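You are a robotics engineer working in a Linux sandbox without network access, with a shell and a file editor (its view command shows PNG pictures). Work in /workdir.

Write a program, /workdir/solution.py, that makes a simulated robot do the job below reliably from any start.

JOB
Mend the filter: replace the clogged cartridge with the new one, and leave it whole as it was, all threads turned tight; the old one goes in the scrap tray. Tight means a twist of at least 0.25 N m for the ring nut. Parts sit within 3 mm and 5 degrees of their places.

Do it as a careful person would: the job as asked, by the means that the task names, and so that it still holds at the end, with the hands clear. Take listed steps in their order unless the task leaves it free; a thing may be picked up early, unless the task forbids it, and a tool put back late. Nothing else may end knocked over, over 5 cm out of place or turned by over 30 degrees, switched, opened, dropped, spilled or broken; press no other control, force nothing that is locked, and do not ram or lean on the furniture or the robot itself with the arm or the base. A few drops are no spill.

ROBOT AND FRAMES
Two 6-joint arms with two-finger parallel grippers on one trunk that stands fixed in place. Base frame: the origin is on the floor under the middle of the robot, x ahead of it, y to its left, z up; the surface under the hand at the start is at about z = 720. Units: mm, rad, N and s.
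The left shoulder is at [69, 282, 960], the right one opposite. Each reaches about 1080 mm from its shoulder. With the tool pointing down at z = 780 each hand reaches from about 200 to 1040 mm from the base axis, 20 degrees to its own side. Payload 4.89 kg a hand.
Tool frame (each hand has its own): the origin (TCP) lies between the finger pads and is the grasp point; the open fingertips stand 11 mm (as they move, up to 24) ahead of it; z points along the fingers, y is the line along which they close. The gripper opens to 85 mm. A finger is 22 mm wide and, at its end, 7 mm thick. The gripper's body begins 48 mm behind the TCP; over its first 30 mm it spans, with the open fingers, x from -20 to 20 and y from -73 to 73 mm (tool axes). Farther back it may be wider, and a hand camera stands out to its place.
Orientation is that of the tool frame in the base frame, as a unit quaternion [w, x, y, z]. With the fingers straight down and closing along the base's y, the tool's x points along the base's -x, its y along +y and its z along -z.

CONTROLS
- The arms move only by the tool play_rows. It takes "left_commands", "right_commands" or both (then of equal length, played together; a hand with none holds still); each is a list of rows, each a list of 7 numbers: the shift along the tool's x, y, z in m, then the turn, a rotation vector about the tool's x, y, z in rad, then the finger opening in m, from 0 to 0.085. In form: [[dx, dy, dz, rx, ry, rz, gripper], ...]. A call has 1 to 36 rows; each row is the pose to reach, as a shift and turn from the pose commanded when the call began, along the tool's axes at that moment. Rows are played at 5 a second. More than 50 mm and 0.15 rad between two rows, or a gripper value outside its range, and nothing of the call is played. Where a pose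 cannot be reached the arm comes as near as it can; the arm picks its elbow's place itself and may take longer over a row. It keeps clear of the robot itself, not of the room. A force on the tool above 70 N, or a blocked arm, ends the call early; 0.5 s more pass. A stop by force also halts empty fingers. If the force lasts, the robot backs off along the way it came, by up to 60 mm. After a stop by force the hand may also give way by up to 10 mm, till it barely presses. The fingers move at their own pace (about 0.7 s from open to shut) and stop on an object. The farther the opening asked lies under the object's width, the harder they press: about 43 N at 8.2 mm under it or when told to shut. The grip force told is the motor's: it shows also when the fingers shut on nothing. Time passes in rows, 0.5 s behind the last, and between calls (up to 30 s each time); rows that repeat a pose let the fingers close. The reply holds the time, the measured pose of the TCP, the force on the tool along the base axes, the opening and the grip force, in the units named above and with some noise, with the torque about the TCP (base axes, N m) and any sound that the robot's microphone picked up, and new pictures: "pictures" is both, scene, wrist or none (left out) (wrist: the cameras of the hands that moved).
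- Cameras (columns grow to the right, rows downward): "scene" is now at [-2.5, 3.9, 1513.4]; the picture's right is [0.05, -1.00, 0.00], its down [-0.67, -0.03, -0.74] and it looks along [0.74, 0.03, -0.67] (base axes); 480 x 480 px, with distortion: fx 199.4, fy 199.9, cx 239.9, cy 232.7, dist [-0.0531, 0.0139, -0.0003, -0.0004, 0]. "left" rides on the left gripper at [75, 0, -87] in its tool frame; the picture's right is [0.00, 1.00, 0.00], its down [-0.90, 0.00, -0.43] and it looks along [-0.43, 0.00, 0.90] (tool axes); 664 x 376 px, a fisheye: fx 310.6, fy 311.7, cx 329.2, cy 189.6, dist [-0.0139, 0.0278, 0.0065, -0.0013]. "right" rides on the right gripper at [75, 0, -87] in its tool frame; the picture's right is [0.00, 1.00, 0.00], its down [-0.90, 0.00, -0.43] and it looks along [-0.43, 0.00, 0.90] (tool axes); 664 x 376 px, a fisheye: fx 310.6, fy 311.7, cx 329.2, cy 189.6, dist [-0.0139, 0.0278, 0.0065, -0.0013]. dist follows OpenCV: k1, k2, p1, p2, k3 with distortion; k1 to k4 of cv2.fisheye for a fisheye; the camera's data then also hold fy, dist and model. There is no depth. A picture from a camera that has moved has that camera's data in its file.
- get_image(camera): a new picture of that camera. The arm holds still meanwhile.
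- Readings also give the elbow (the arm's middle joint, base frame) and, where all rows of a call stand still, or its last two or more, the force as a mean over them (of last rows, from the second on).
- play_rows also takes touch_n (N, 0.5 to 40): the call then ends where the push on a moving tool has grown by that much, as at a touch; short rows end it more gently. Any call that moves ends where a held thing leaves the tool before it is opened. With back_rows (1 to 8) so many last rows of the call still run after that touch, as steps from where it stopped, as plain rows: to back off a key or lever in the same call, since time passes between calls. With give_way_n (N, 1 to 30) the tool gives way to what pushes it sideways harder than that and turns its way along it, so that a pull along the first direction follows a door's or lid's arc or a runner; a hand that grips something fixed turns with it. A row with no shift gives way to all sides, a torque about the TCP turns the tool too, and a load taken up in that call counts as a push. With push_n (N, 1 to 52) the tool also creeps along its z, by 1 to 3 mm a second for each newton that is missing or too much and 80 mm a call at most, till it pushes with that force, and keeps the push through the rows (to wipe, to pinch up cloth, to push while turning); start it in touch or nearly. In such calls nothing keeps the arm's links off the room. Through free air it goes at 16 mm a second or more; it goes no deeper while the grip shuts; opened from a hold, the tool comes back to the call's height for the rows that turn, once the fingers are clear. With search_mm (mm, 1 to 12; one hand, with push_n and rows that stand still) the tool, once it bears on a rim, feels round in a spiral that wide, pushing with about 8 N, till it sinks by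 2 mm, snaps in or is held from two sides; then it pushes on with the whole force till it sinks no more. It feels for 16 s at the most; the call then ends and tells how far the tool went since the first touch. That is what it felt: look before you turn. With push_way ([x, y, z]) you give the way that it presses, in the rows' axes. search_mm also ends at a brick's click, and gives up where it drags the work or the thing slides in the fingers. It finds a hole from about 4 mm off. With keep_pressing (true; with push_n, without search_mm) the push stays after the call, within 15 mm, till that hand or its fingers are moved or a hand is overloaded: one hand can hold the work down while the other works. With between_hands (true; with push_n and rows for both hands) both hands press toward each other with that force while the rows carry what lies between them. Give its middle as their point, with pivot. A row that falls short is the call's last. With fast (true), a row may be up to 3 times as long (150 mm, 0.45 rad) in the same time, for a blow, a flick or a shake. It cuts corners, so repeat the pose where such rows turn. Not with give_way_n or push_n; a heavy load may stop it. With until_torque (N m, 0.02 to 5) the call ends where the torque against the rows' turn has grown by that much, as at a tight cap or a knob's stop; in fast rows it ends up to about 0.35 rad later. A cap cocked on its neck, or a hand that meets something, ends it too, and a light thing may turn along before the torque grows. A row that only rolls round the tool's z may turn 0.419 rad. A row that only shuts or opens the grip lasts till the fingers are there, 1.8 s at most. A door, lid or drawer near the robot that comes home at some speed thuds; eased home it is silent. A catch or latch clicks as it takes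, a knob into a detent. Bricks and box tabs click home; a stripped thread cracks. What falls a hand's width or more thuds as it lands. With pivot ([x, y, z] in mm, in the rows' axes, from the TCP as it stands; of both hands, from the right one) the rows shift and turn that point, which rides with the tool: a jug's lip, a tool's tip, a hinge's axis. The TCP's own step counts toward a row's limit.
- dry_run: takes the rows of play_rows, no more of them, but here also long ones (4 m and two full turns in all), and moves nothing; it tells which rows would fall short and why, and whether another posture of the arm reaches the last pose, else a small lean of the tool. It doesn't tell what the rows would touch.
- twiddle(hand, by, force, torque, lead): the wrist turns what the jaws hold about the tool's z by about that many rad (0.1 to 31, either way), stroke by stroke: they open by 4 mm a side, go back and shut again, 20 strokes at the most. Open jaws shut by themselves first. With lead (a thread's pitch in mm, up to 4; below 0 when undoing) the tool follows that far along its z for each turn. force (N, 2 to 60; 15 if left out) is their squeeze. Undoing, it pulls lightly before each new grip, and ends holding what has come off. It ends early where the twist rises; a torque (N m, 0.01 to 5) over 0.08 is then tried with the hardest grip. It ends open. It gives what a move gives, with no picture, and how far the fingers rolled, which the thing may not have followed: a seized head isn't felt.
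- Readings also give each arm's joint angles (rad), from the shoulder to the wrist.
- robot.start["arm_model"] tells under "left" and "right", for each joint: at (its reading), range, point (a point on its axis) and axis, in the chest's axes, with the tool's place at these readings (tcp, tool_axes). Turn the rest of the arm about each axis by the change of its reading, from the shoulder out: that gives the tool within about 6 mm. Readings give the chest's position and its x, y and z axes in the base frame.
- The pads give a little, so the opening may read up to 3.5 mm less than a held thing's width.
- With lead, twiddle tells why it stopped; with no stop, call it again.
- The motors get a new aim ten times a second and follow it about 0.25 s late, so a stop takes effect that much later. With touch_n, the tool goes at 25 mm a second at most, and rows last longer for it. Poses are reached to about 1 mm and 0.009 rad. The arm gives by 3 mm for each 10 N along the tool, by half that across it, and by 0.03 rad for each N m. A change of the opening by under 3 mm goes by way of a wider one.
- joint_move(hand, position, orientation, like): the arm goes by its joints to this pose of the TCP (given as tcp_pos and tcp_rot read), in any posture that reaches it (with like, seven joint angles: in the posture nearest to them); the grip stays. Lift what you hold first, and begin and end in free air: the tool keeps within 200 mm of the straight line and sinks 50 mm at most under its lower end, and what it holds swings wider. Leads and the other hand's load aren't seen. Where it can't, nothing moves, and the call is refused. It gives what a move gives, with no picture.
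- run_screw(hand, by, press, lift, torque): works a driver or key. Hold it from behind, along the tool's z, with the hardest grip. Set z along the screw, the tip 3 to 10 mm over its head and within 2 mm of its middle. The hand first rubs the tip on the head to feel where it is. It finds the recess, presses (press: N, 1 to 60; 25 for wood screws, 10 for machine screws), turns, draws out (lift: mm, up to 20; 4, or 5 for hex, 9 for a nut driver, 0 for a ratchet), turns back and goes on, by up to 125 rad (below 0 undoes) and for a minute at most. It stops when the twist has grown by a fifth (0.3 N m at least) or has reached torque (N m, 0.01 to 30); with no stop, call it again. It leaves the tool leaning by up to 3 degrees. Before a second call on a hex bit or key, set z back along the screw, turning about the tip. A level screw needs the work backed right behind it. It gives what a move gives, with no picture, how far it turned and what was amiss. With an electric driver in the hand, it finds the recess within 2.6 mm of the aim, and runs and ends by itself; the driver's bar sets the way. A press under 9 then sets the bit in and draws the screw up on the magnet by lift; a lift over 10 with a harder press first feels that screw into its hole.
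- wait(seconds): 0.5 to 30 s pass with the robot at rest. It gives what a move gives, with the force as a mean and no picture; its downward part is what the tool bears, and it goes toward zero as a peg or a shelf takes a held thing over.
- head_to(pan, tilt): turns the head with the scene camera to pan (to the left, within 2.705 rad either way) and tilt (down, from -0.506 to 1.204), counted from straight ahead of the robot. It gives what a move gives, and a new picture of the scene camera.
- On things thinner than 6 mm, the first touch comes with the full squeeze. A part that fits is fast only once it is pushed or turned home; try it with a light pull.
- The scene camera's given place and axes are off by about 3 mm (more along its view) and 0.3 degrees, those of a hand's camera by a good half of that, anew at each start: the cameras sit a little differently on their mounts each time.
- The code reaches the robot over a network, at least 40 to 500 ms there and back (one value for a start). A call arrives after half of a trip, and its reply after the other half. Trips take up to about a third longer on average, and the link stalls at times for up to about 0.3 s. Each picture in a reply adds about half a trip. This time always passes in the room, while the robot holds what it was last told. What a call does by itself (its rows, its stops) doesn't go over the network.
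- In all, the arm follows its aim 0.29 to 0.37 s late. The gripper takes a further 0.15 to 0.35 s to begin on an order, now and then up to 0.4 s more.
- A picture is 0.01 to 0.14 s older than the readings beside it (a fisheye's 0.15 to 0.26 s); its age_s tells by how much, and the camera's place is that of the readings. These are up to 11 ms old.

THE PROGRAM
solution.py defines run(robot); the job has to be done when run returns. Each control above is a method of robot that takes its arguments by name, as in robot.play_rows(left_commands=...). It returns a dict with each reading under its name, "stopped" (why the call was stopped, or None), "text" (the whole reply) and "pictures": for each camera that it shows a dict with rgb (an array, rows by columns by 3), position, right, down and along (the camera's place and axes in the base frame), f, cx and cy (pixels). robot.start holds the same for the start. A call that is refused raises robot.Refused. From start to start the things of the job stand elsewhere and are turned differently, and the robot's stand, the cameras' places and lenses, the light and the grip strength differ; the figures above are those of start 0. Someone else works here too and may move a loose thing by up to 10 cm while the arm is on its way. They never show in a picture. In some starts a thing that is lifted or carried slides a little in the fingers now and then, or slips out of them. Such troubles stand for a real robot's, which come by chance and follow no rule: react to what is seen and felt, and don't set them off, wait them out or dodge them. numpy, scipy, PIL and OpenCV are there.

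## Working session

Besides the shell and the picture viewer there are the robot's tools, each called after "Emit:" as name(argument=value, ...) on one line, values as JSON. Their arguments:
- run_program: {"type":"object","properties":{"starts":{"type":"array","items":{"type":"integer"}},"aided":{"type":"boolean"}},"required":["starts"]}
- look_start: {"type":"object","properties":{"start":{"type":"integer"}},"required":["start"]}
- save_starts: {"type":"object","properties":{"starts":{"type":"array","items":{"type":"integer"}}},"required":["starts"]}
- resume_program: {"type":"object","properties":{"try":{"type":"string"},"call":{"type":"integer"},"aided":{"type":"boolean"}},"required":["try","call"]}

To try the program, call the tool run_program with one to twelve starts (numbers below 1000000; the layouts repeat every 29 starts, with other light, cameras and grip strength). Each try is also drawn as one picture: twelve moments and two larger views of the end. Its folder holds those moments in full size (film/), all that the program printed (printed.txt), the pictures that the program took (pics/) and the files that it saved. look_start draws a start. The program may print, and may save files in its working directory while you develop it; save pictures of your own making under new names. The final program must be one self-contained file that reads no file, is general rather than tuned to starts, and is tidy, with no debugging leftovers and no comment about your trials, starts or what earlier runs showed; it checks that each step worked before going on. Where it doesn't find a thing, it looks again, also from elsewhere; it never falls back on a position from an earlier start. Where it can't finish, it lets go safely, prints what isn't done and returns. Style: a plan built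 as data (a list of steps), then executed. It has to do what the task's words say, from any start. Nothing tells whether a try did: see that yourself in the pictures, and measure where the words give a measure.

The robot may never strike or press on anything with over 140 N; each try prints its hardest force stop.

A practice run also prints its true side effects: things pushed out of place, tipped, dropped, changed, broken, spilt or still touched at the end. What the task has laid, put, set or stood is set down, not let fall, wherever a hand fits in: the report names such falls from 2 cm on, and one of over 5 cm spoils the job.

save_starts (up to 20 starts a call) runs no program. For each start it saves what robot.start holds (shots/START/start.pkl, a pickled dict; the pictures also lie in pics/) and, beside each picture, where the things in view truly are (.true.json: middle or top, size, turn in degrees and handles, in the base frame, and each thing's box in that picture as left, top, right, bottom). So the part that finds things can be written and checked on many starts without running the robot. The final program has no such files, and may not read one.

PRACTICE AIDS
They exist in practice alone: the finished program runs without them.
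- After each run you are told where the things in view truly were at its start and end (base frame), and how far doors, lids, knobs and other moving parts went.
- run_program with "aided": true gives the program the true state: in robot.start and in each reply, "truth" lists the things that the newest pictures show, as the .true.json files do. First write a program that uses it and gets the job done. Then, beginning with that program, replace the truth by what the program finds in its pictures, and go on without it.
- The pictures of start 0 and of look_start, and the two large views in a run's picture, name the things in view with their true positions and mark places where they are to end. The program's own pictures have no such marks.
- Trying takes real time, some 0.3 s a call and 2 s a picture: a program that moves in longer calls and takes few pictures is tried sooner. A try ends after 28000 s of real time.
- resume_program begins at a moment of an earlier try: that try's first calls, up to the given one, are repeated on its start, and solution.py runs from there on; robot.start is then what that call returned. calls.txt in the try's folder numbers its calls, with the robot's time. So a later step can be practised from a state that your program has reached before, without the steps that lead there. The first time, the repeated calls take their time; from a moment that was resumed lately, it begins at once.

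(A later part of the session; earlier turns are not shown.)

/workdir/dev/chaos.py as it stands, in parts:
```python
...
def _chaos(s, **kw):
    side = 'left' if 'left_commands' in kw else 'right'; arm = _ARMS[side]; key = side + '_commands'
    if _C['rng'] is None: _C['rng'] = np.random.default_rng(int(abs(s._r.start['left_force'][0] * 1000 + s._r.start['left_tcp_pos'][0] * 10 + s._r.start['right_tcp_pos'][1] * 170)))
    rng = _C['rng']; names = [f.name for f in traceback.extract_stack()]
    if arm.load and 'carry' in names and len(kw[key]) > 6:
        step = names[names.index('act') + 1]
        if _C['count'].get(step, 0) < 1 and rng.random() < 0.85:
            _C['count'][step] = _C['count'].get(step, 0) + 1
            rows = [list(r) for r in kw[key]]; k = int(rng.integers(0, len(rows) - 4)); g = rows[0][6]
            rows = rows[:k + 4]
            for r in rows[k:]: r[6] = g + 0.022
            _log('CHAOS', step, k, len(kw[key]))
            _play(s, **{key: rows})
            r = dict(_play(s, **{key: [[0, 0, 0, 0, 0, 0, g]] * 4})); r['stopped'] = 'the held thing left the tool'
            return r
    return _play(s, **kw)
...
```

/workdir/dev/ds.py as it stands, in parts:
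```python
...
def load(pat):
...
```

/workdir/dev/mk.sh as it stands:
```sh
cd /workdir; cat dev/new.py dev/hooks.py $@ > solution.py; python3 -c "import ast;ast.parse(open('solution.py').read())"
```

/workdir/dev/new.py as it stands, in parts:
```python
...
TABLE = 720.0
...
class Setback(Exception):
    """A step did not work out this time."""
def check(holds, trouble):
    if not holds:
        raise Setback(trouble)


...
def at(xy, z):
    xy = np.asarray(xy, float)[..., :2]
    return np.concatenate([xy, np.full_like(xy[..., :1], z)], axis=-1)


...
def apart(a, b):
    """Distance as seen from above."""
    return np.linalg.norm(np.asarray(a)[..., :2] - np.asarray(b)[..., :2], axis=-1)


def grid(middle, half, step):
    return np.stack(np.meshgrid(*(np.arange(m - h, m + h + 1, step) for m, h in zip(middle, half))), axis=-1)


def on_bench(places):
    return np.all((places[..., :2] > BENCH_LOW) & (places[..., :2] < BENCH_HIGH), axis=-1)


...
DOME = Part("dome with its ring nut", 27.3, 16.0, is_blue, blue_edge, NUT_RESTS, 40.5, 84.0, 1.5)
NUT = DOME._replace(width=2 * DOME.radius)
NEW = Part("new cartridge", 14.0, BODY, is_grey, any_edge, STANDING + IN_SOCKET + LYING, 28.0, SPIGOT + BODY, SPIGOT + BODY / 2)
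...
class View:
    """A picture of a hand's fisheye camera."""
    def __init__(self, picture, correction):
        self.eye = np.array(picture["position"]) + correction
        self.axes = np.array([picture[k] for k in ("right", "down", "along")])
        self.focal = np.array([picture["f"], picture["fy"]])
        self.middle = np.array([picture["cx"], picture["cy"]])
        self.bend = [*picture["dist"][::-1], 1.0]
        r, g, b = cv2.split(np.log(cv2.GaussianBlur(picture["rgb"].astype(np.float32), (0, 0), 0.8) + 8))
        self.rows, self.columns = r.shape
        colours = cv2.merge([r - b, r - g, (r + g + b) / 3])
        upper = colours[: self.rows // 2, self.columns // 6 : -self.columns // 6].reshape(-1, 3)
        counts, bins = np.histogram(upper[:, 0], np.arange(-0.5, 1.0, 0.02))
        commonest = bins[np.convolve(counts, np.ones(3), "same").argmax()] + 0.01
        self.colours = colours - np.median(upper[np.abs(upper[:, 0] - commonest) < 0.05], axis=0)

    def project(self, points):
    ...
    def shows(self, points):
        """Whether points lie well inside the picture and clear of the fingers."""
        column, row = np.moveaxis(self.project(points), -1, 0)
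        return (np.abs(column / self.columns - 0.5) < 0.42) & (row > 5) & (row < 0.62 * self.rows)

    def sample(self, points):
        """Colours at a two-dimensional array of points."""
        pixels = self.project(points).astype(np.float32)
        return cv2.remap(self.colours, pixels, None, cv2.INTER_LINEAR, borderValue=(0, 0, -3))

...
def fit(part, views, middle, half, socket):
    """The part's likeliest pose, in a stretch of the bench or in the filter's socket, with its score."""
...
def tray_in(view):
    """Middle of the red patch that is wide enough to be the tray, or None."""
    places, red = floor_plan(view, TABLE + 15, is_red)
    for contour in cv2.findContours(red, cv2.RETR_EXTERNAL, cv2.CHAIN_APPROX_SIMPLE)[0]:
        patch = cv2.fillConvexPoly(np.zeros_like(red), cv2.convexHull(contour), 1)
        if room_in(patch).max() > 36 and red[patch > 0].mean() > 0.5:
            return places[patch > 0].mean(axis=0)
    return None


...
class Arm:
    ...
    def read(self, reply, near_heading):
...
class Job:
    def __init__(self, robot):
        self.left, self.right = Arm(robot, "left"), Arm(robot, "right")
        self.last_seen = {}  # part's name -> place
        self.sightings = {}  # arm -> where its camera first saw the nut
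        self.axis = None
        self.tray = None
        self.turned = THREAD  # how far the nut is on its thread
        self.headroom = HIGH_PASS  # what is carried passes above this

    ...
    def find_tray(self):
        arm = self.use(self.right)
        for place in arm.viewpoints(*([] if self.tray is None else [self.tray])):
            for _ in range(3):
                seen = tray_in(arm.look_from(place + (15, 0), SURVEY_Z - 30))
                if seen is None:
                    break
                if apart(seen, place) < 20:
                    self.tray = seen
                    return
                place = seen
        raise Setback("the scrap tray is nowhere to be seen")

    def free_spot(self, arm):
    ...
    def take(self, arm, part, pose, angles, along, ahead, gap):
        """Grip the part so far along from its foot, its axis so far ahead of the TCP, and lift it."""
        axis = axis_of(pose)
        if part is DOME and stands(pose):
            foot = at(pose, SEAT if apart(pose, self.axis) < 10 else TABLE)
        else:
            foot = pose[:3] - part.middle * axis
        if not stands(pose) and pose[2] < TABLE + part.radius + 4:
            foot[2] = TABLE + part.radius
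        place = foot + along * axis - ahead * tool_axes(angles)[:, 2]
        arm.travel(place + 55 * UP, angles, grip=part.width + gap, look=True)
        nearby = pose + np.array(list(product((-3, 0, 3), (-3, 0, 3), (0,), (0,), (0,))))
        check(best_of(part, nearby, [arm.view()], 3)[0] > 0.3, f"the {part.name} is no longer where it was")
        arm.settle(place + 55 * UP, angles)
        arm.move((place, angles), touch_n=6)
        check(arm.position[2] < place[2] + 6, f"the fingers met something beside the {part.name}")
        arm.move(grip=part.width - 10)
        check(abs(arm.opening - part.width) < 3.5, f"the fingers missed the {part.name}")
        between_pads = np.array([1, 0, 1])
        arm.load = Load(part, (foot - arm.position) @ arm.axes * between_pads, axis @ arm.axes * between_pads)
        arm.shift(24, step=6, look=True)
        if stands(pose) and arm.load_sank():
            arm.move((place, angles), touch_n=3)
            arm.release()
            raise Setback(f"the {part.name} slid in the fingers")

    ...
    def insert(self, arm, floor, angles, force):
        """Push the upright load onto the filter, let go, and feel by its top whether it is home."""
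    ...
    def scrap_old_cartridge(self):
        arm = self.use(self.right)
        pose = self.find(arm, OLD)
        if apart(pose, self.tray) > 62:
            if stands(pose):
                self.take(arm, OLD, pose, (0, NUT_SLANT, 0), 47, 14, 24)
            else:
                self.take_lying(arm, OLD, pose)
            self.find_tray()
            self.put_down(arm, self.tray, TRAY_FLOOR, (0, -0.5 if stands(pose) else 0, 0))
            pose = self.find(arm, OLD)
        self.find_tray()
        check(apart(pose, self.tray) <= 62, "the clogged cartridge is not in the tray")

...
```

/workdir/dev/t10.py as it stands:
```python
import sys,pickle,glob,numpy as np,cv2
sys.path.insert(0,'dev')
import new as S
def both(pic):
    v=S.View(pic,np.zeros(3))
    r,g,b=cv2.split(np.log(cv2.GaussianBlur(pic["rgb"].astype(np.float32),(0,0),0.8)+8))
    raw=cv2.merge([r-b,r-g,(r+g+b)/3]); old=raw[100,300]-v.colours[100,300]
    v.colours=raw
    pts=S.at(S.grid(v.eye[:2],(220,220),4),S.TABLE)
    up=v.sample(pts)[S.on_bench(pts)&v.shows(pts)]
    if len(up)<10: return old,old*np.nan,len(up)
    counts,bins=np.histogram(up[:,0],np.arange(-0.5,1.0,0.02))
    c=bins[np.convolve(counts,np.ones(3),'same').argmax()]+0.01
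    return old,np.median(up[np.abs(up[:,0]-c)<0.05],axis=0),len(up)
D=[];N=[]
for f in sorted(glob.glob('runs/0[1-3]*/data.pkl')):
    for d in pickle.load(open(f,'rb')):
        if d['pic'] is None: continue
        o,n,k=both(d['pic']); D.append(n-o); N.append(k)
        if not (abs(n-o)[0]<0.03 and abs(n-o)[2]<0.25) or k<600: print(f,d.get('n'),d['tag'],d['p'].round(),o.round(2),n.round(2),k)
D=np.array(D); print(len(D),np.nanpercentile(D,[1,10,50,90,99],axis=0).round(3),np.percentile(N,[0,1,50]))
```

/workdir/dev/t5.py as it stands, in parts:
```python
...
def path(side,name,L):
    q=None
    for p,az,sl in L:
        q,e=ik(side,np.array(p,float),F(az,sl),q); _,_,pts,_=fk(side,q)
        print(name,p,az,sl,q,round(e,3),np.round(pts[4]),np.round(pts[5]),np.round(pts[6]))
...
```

```bash
cd /workdir; sed -i "s/d\['p'\].round(),/np.round(d['pic']['position']),/" dev/t10.py; python3 dev/t10.py > /tmp/o.txt; wc -l /tmp/o.txt; tail -8 /tmp/o.txt; grep -v start308 /tmp/o.txt | head -50 | cut -c1-170
```

```text
113 /tmp/o.txt
runs/035_start308/data.pkl 206 inspect/look_from [260. 209. 979.] [0.01 0.01 4.91] [0.2  0.07 5.06] 4331
runs/035_start309/data.pkl 94 scrap_old_cartridge/take [504. -13. 869.] [0.12 0.06 5.01] [0.26 0.11 5.04] 2696
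runs/035_start309/data.pkl 98 scrap_old_cartridge/take [507. -16. 836.] [0.12 0.06 5.  ] [0.26 0.11 5.1 ] 3254
2896 [[-0.007 -0.002 -0.073]
 [-0.    -0.    -0.039]
 [ 0.003  0.001 -0.008]
 [ 0.007  0.002  0.016]
 [ 0.187  0.064  0.162]] [   0.  1568.2 6259. ]
runs/012_start0/data.pkl None start [  -2.    4. 1513.] [-0.02 -0.01  5.27] [nan nan nan] 0
runs/012_start0/data.pkl None probe [517.  70. 771.] [0.12 0.03 4.75] [0.11 0.03 5.14] 3546
runs/012_start0/data.pkl None lost [  -2.    4. 1513.] [-0.02 -0.02  5.27] [nan nan nan] 0
runs/012_start1/data.pkl None start [ -11.   -0. 1499.] [0.05 0.03 5.24] [nan nan nan] 0
runs/012_start1/data.pkl None end [ -11.   -0. 1499.] [0.05 0.03 5.25] [nan nan nan] 0
runs/012_start3/data.pkl None start [  -9.   -9. 1504.] [0.04 0.04 5.22] [nan nan nan] 0
runs/012_start3/data.pkl None probe [516. 121. 773.] [0.22 0.09 4.74] [0.21 0.09 5.08] 3551
runs/012_start3/data.pkl None done [512. 115. 774.] [0.22 0.09 4.66] [0.21 0.09 5.03] 3579
runs/012_start3/data.pkl None end [  -9.   -9. 1504.] [0.04 0.03 5.23] [nan nan nan] 0
runs/012_start4/data.pkl None start [  -6.   21. 1511.] [0.1  0.05 5.06] [nan nan nan] 0
runs/012_start4/data.pkl None probe [517. 120. 770.] [0.31 0.13 4.5 ] [0.29 0.12 4.92] 3546
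runs/012_start4/data.pkl None done [510. 109. 773.] [0.31 0.13 4.58] [0.3  0.12 4.95] 3619
runs/012_start4/data.pkl None end [  -6.   21. 1511.] [0.1  0.05 5.06] [nan nan nan] 0
runs/012_start5/data.pkl None start [ -14.   -5. 1495.] [0.06 0.   5.2 ] [nan nan nan] 0
runs/012_start5/data.pkl None probe [519.  71. 774.] [0.15 0.02 4.8 ] [0.14 0.02 5.1 ] 3533
runs/012_start5/data.pkl None done [517.  77. 774.] [0.15 0.02 4.8 ] [0.14 0.02 5.1 ] 3520
runs/012_start5/data.pkl None end [ -14.   -5. 1495.] [0.06 0.   5.23] [nan nan nan] 0
runs/012_start6/data.pkl None start [  -8.   19. 1507.] [0.04 0.02 5.35] [nan nan nan] 0
runs/012_start6/data.pkl None end [  -8.   19. 1507.] [0.04 0.02 5.36] [nan nan nan] 0
runs/013_start67/data.pkl None start [ -20.    5. 1488.] [-0.02 -0.02  5.05] [nan nan nan] 0
runs/013_start69/data.pkl None start [ -10.    2. 1500.] [0.09 0.03 5.18] [nan nan nan] 0
runs/013_start73/data.pkl None start [ -16.  -11. 1494.] [0.15 0.05 5.24] [nan nan nan] 0
runs/013_start75/data.pkl None start [ -13.  -15. 1499.] [0.02 0.   5.23] [nan nan nan] 0
runs/013_start77/data.pkl None start [ -11.  -18. 1502.] [0.15 0.07 5.08] [nan nan nan] 0
runs/013_start78/data.pkl None start [ -12.  -16. 1500.] [-0.02 -0.02  5.22] [nan nan nan] 0
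runs/013_start79/data.pkl None start [ -11.    3. 1499.] [0.1  0.05 5.27] [nan nan nan] 0
runs/013_start80/data.pkl None start [  -7.    4. 1505.] [0.1  0.05 5.11] [nan nan nan] 0
runs/013_start82/data.pkl None start [ -13.    8. 1497.] [0.06 0.02 5.46] [nan nan nan] 0
runs/013_start84/data.pkl None start [-1.0e+01  1.0e+00  1.5e+03] [0.09 0.05 5.17] [nan nan nan] 0
runs/013_start85/data.pkl None start [ -17.   11. 1493.] [-0.02 -0.    5.09] [nan nan nan] 0
runs/013_start96/data.pkl None start [ -15.  -10. 1495.] [0.11 0.04 5.08] [nan nan nan] 0
runs/014_start9/data.pkl 85 scrap_old_cartridge/take [506.  38. 867.] [0.13 0.08 5.2 ] [0.27 0.12 5.2 ] 2707
runs/015_start1/data.pkl 83 scrap_old_cartridge/take [505.  86. 870.] [-0.05 -0.04  5.17] [0.09 0.01 5.13] 2689
runs/017_start0/data.pkl 88 scrap_old_cartridge/take [505.  34. 872.] [-0.   -0.01  5.15] [0.13 0.03 5.13] 2614
runs/017_start17/data.pkl 99 scrap_old_cartridge/take [506.  33. 870.] [0.08 0.03 4.97] [0.22 0.08 4.95] 2651
runs/017_start17/data.pkl 105 scrap_old_cartridge/take [506.  36. 871.] [0.08 0.03 5.06] [0.22 0.08 5.03] 2639
runs/017_start19/data.pkl 81 scrap_old_cartridge/take [507. -15. 868.] [0.1  0.02 4.91] [0.25 0.07 4.94] 2663
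runs/017_start19/data.pkl 85 scrap_old_cartridge/take [510. -13. 872.] [0.1  0.02 4.98] [0.25 0.07 4.97] 2645
runs/017_start20/data.pkl 79 scrap_old_cartridge/take [507.  34. 867.] [0.11 0.05 5.02] [0.26 0.09 5.04] 2757
runs/017_start20/data.pkl 83 scrap_old_cartridge/take [507.  34. 873.] [0.11 0.05 5.06] [0.26 0.09 5.05] 2568
runs/017_start21/data.pkl 79 scrap_old_cartridge/take [506.  35. 869.] [0.17 0.07 4.97] [0.31 0.12 4.97] 2714
runs/017_start21/data.pkl 84 scrap_old_cartridge/take [507.  34. 872.] [0.17 0.07 5.01] [0.31 0.12 4.97] 2603
runs/017_start21/data.pkl 171 insert/carry [503.  36. 888.] [0.16 0.08 4.97] [0.3  0.12 4.96] 3203
runs/017_start22/data.pkl 81 scrap_old_cartridge/take [504.  84. 871.] [0.12 0.06 4.98] [0.27 0.1  4.96] 2680
runs/017_start22/data.pkl 85 scrap_old_cartridge/take [504.  84. 869.] [0.12 0.06 4.97] [0.27 0.1  4.94] 2679
runs/017_start22/data.pkl 146 insert/carry [504.  84. 886.] [0.15 0.07 5.1 ] [0.3  0.12 5.11] 3174
runs/017_start9/data.pkl 88 scrap_old_cartridge/take [508.  36. 869.] [0.13 0.08 5.13] [0.27 0.12 5.12] 2700
runs/017_start9/data.pkl 93 scrap_old_cartridge/take [508.  35. 871.] [0.13 0.08 5.2 ] [0.27 0.12 5.19] 2656
runs/017_start9/data.pkl 129 insert/carry [504.  34. 885.] [0.12 0.07 5.17] [0.26 0.12 5.21] 3209
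runs/019_start121/data.pkl 78 scrap_old_cartridge/take [506.  36. 867.] [ 0.04 -0.01  5.19] [0.18 0.04 5.14] 2719
```

```bash
cd /workdir; grep -n "STEP\|SETBACK\|CHAOS\|CHANGED\|LIP" runs/035_start300/log.txt | cut -c1-200 | head -60
```

```text
1:STEP find the filter errs (0.0,0.0,0.0) (0.0,0.0,0.0) turned 19.00
12:STEP find the new cartridge and see that it is out of the way errs (0.0,0.0,0.0) (0.0,0.0,0.0) turned 19.00
18:STEP find the scrap tray errs (0.0,0.0,0.0) (0.0,0.0,0.0) turned 19.00
22:STEP undo the ring nut errs (0.0,0.0,0.0) (0.0,0.0,0.0) turned 19.00
76:       CHANGED ring nut [632.0, 35.0, 777.0] [632.0, 35.0, 781.0] 28.0 1
78:       CHANGED ring nut [632.0, 35.0, 781.0] [632.0, 35.0, 777.0] 27.0 0
79:STEP stand the dome and the nut aside errs (0.2,0.5,1.2) (-0.3,0.8,1.8) turned 0.00
93:CHAOS remove_dome 4 16
95:       CHANGED filter dome [633.0, 36.0, 837.0] [574.0, -41.0, 755.0] 6.0 129
96:       CHANGED ring nut [632.0, 36.0, 795.0] [561.0, -47.0, 729.0] -106.0 180
98:SETBACK Setback('the dome with its ring nut slipped from the fingers')
121:SETBACK Setback('the dome with its ring nut is nowhere to be seen')
144:SETBACK Setback('the dome with its ring nut is nowhere to be seen')
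167:SETBACK Setback('the dome with its ring nut is nowhere to be seen')
190:SETBACK Setback('the dome with its ring nut is nowhere to be seen')
213:SETBACK Setback('the dome with its ring nut is nowhere to be seen')
236:SETBACK Setback('the dome with its ring nut is nowhere to be seen')
237:STEP let go errs (0.2,0.5,1.2) (-0.3,0.8,1.8) turned 0.00
238:STEP take the hands clear errs (0.2,0.5,1.2) (-0.3,0.8,1.8) turned 0.00
```

```bash
cd /workdir; cp dev/new.py dev/new_v3.py; python3 - <<'E'
s=open('dev/new.py').read()
def rep(a,b):
    global s
    assert s.count(a)==1,(s.count(a),a)
    s=s.replace(a,b)
rep('''        colours = cv2.merge([r - b, r - g, (r + g + b) / 3])
        upper = colours[: self.rows // 2, self.columns // 6 : -self.columns // 6].reshape(-1, 3)
        counts, bins = np.histogram(upper[:, 0], np.arange(-0.5, 1.0, 0.02))
        commonest = bins[np.convolve(counts, np.ones(3), "same").argmax()] + 0.01
        self.colours = colours - np.median(upper[np.abs(upper[:, 0] - commonest) < 0.05], axis=0)
''','''        self.colours = cv2.merge([r - b, r - g, (r + g + b) / 3])
        self.colours -= self.table_colour()

    def table_colour(self):
        points = at(grid(self.eye[:2], (220, 220), 4), TABLE)
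        colours = self.sample(points)[on_bench(points) & self.shows(points)]
        counts, bins = np.histogram(colours[:, 0], np.arange(-0.5, 1.0, 0.02))
        commonest = bins[np.convolve(counts, np.ones(3), "same").argmax()] + 0.01
        return np.median(colours[np.abs(colours[:, 0] - commonest) < 0.05], axis=0)
''')
rep('"""Middle of the red patch that is wide enough to be the tray, or None."""','"""The places under a red patch that is wide enough to be the tray, or None."""')
rep("return places[patch > 0].mean(axis=0)","return places[patch > 0]")
rep('''        self.tray = None
''','''        self.tray = None  # its middle
        self.tray_places = None
''')
rep('''                if apart(seen, place) < 20:
                    self.tray = seen
                    return
                place = seen
        raise Setback("the scrap tray is nowhere to be seen")
''','''                middle = seen.mean(axis=0)
                if apart(middle, place) < 20:
                    self.tray, self.tray_places = middle, seen
                    return
                place = middle
        raise Setback("the scrap tray is nowhere to be seen")

    def in_tray(self, pose):
        return apart(self.tray_places, pose).min() < 4
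''')
rep("if apart(pose, self.tray) > 62:","if not self.in_tray(pose):")
rep("check(apart(pose, self.tray) <= 62, ","check(self.in_tray(pose), ")
rep("check(abs(arm.opening - part.width) < 3.5, f\"the fingers missed","check(-3.5 < arm.opening - part.width < 1.3, f\"the fingers missed")
rep("NUT = DOME._replace(width=2 * DOME.radius)","NUT = DOME._replace(width=55.5)")
open('dev/new.py','w').write(s)
s=open('dev/chaos.py').read()
s=s.replace("if arm.load and 'carry' in names and","if arm.load and 'act' in names and 'carry' in names and")
open('dev/chaos.py','w').write(s)
E
cat > dev/t11.py <<'E'
import sys,pickle,glob,numpy as np,cv2
sys.path.insert(0,'dev')
import new as S, new_v3 as O
# regression: inspect pairs, old against new colour reference; tray outline
rows=[]
for f in sorted(glob.glob('runs/03[2-5]*/data.pkl')+glob.glob('runs/019*/data.pkl')):
    D=[d for d in pickle.load(open(f,'rb')) if d['pic'] is not None]
    for a,b in zip(D,D[1:]):
        if a['tag'].startswith('inspect') and b['tag'].startswith('inspect') and abs(b['p'][1]-a['p'][1]-80)<15 and b['truth']:
            near=(a['p'][:2]+b['p'][:2])/2+(15,0)
            for t in b['truth']:
                if t['name'] in('ring nut','new cartridge','clogged cartridge') and 'centre' in t and S.apart(t['centre'],near)<25:
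                    out=[]
                    for M in (O,S):
                        part={'ring nut':M.DOME,'new cartridge':M.NEW,'clogged cartridge':M.OLD}[t['name']]
                        s,p=M.fit(part,[M.View(d['pic'],d['err']) for d in (a,b)],near,(40,40),np.array([632,t['centre'][1]]) if abs(t['centre'][0]-632)<4 else np.array([632,35.]))
                        out.append(s)
                    rows.append((t['name'],*out))
                    if abs(out[0]-out[1])>0.06: print(f,b['n'],t['name'],t['centre'],np.round(out,2))
for n in ('ring nut','new cartridge','clogged cartridge'):
    a=np.array([r[1:] for r in rows if r[0]==n]); print(n,len(a),np.percentile(a,[0,5,25,50],axis=0).round(2).T.tolist())
for f in sorted(glob.glob('runs/035*/data.pkl')):
    for d in pickle.load(open(f,'rb')):
        if d['tag'].startswith('find_tray') and d['truth']:
            P=S.tray_in(S.View(d['pic'],d['err'])); t=[t for t in d['truth'] if t['name']=='scrap tray']
            if P is not None and t and S.apart(P.mean(0),d['p'][:2]-(15,0))<20: print(f[5:17],d['n'],(P.min(0)-t[0]['centre'][:2]).round(),(P.max(0)-t[0]['centre'][:2]).round(),t[0]['size'],t[0]['yaw'])
E
python3 dev/t11.py | cut -c1-170 | tail -75
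```

```text
runs/032_start121/data.pkl 160 ring nut [315.0, 104.0, 747.0] [0.92 1.04]
runs/032_start121/data.pkl 163 ring nut [315.0, 104.0, 747.0] [0.9  1.04]
runs/035_start308/data.pkl 129 new cartridge [358.0, 172.0, 734.0] [0.   0.76]
runs/035_start308/data.pkl 137 new cartridge [358.0, 172.0, 734.0] [0.   0.77]
runs/035_start308/data.pkl 146 new cartridge [358.0, 172.0, 734.0] [0.   0.76]
runs/035_start308/data.pkl 149 new cartridge [358.0, 172.0, 734.0] [0.   0.76]
runs/035_start308/data.pkl 151 new cartridge [358.0, 172.0, 734.0] [0.   0.77]
runs/035_start308/data.pkl 158 new cartridge [358.0, 172.0, 734.0] [0.38 0.77]
runs/035_start308/data.pkl 169 new cartridge [358.0, 172.0, 734.0] [0.   0.77]
runs/035_start308/data.pkl 172 new cartridge [358.0, 172.0, 734.0] [0.38 0.76]
runs/035_start308/data.pkl 174 new cartridge [358.0, 172.0, 734.0] [0.   0.76]
runs/035_start308/data.pkl 178 new cartridge [358.0, 172.0, 734.0] [0.   0.77]
runs/035_start308/data.pkl 187 new cartridge [358.0, 172.0, 734.0] [0.38 0.76]
runs/035_start308/data.pkl 190 new cartridge [358.0, 172.0, 734.0] [0.38 0.77]
runs/035_start308/data.pkl 192 new cartridge [358.0, 172.0, 734.0] [0.   0.76]
runs/035_start308/data.pkl 203 new cartridge [358.0, 172.0, 734.0] [0.   0.77]
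runs/035_start308/data.pkl 206 new cartridge [358.0, 172.0, 734.0] [0.   0.77]
ring nut 186 [[0.48, 0.81, 0.85, 0.86], [0.48, 0.81, 0.85, 0.86]]
new cartridge 88 [[0.0, 0.0, 0.64, 0.8], [0.6, 0.62, 0.76, 0.81]]
clogged cartridge 45 [[0.6, 0.63, 0.7, 0.77], [0.6, 0.63, 0.69, 0.76]]Traceback (most recent call last):
  File "/workdir/dev/t11.py", line 26, in <module>
    if P is not None and t and S.apart(P.mean(0),d['p'][:2]-(15,0))<20: print(f[5:17],d['n'],(P.min(0)-t[0]['centre'][:2]).round(),(P.max(0)-t[0]['centre'][:2]).round(),t[0]['size'],t[0]['yaw'])
                                                                                                       ~~~~^^^^^^^^^^
KeyError: 'centre'
```

```bash
cd /workdir; cat > dev/t12.py <<'E'
import sys,pickle,glob,numpy as np,cv2
sys.path.insert(0,'dev')
import new as S
for f in sorted(glob.glob('runs/035*/data.pkl')+glob.glob('runs/019*/data.pkl')):
    o=[]
    for d in pickle.load(open(f,'rb')):
        if d['tag'].startswith('find_tray') and d['truth']:
            P=S.tray_in(S.View(d['pic'],d['err'])); t=[t for t in d['truth'] if t['name']=='scrap tray' and 'centre' in t]
            if P is not None and t and S.apart(P.mean(0),d['p'][:2]-(15,0))<20: o.append(f"{(P.min(0)-t[0]['centre'][:2]).round()}{(P.max(0)-t[0]['centre'][:2]).round()}")
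    print(f[5:17],t and (t[0].get('size'),t[0]['yaw']),*o[:4])
E
python3 dev/t12.py | cut -c1-200
```

```text
019_start118 ([110.0, 150.0, 30.0], -90.0) [-72. -58.][80. 54.] [-73. -54.][79. 54.] [-74. -56.][78. 56.]
019_start120 ([110.0, 150.0, 30.0], -90.0) [-73. -54.][75. 54.] [-73. -57.][79. 55.] [-74. -57.][78. 55.]
019_start121 ([110.0, 150.0, 30.0], -90.0) [-73. -54.][79. 54.] [-72. -56.][80. 56.] [-72. -57.][80. 55.]
019_start122 ([110.0, 150.0, 30.0], -90.0) [-76. -60.][80. 52.] [-76. -55.][76. 57.] [-73. -56.][79. 56.]
019_start123 ([110.0, 150.0, 30.0], -90.0) [-70. -55.][78. 53.] [-73. -56.][79. 56.] [-73. -56.][79. 56.]
019_start124 ([110.0, 150.0, 30.0], -90.0) [-76. -57.][76. 55.] [-75. -56.][77. 56.] [-74. -56.][78. 56.]
019_start126 ([110.0, 150.0, 30.0], -90.0) [-73. -55.][79. 57.] [-73. -56.][79. 56.] [-75. -55.][77. 57.]
019_start127 ([110.0, 150.0, 30.0], -90.0) [-77. -58.][75. 54.] [-76. -57.][76. 55.] [-74. -55.][78. 53.]
019_start128 ([110.0, 150.0, 30.0], -90.0) [-73. -54.][79. 54.] [-76. -56.][76. 56.] [-76. -57.][76. 55.]
019_start129 ([110.0, 150.0, 30.0], -90.0) [-75. -56.][77. 56.] [-72. -57.][76. 55.] [-75. -56.][77. 56.]
019_start130 ([110.0, 150.0, 30.0], -90.0) [-74. -57.][78. 55.] [-73. -55.][79. 57.] [-73. -55.][79. 57.]
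019_start131 ([110.0, 150.0, 30.0], -90.0) [-78. -57.][78. 59.] [-75. -56.][81. 56.] [-74. -56.][78. 56.]
035_start300 ([110.0, 150.0, 30.0], -90.0) [-75. -57.][77. 55.]
035_start301 ([110.0, 150.0, 30.0], -90.0) [-76. -59.][80. 53.] [-75. -55.][77. 53.] [-73. -54.][79. 54.]
035_start302 ([110.0, 150.0, 30.0], -90.0) [-77. -56.][75. 56.] [-73. -55.][79. 57.] [-73. -54.][79. 54.] [-74. -54.][78. 54.]
035_start303 ([110.0, 150.0, 30.0], -90.0) [-78. -58.][74. 54.] [-74. -56.][78. 56.] [-73. -55.][79. 57.]
035_start304 ([110.0, 150.0, 30.0], -90.0) [-76. -55.][76. 53.] [-74. -53.][78. 55.] [-75. -54.][77. 54.] [-75. -56.][77. 56.]
035_start305 ([110.0, 150.0, 30.0], -90.0) [-75. -57.][81. 55.] [-72. -55.][76. 57.] [-72. -57.][76. 55.]
035_start306 ([110.0, 150.0, 30.0], -90.0) [-74. -55.][78. 53.] [-73. -55.][79. 57.] [-73. -56.][79. 56.]
035_start307 ([110.0, 150.0, 30.0], -91.0) [-72. -59.][80. 53.] [-76. -58.][76. 54.] [-73. -55.][79. 57.]
035_start308 ([110.0, 150.0, 30.0], -90.0) [-78. -54.][74. 58.] [-72. -53.][76. 55.] [-73. -54.][79. 54.]
035_start309 ([110.0, 150.0, 30.0], -90.0) [-75. -59.][77. 53.] [-75. -55.][77. 57.] [-72. -55.][80. 57.]
```

```bash
cd /workdir; cp dev/new.py solution.py; cp dev/new.py dev/sol_v4.py; python3 -m pyflakes solution.py 2>&1 | head
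```

```text
python3.13: No module named pyflakes
```

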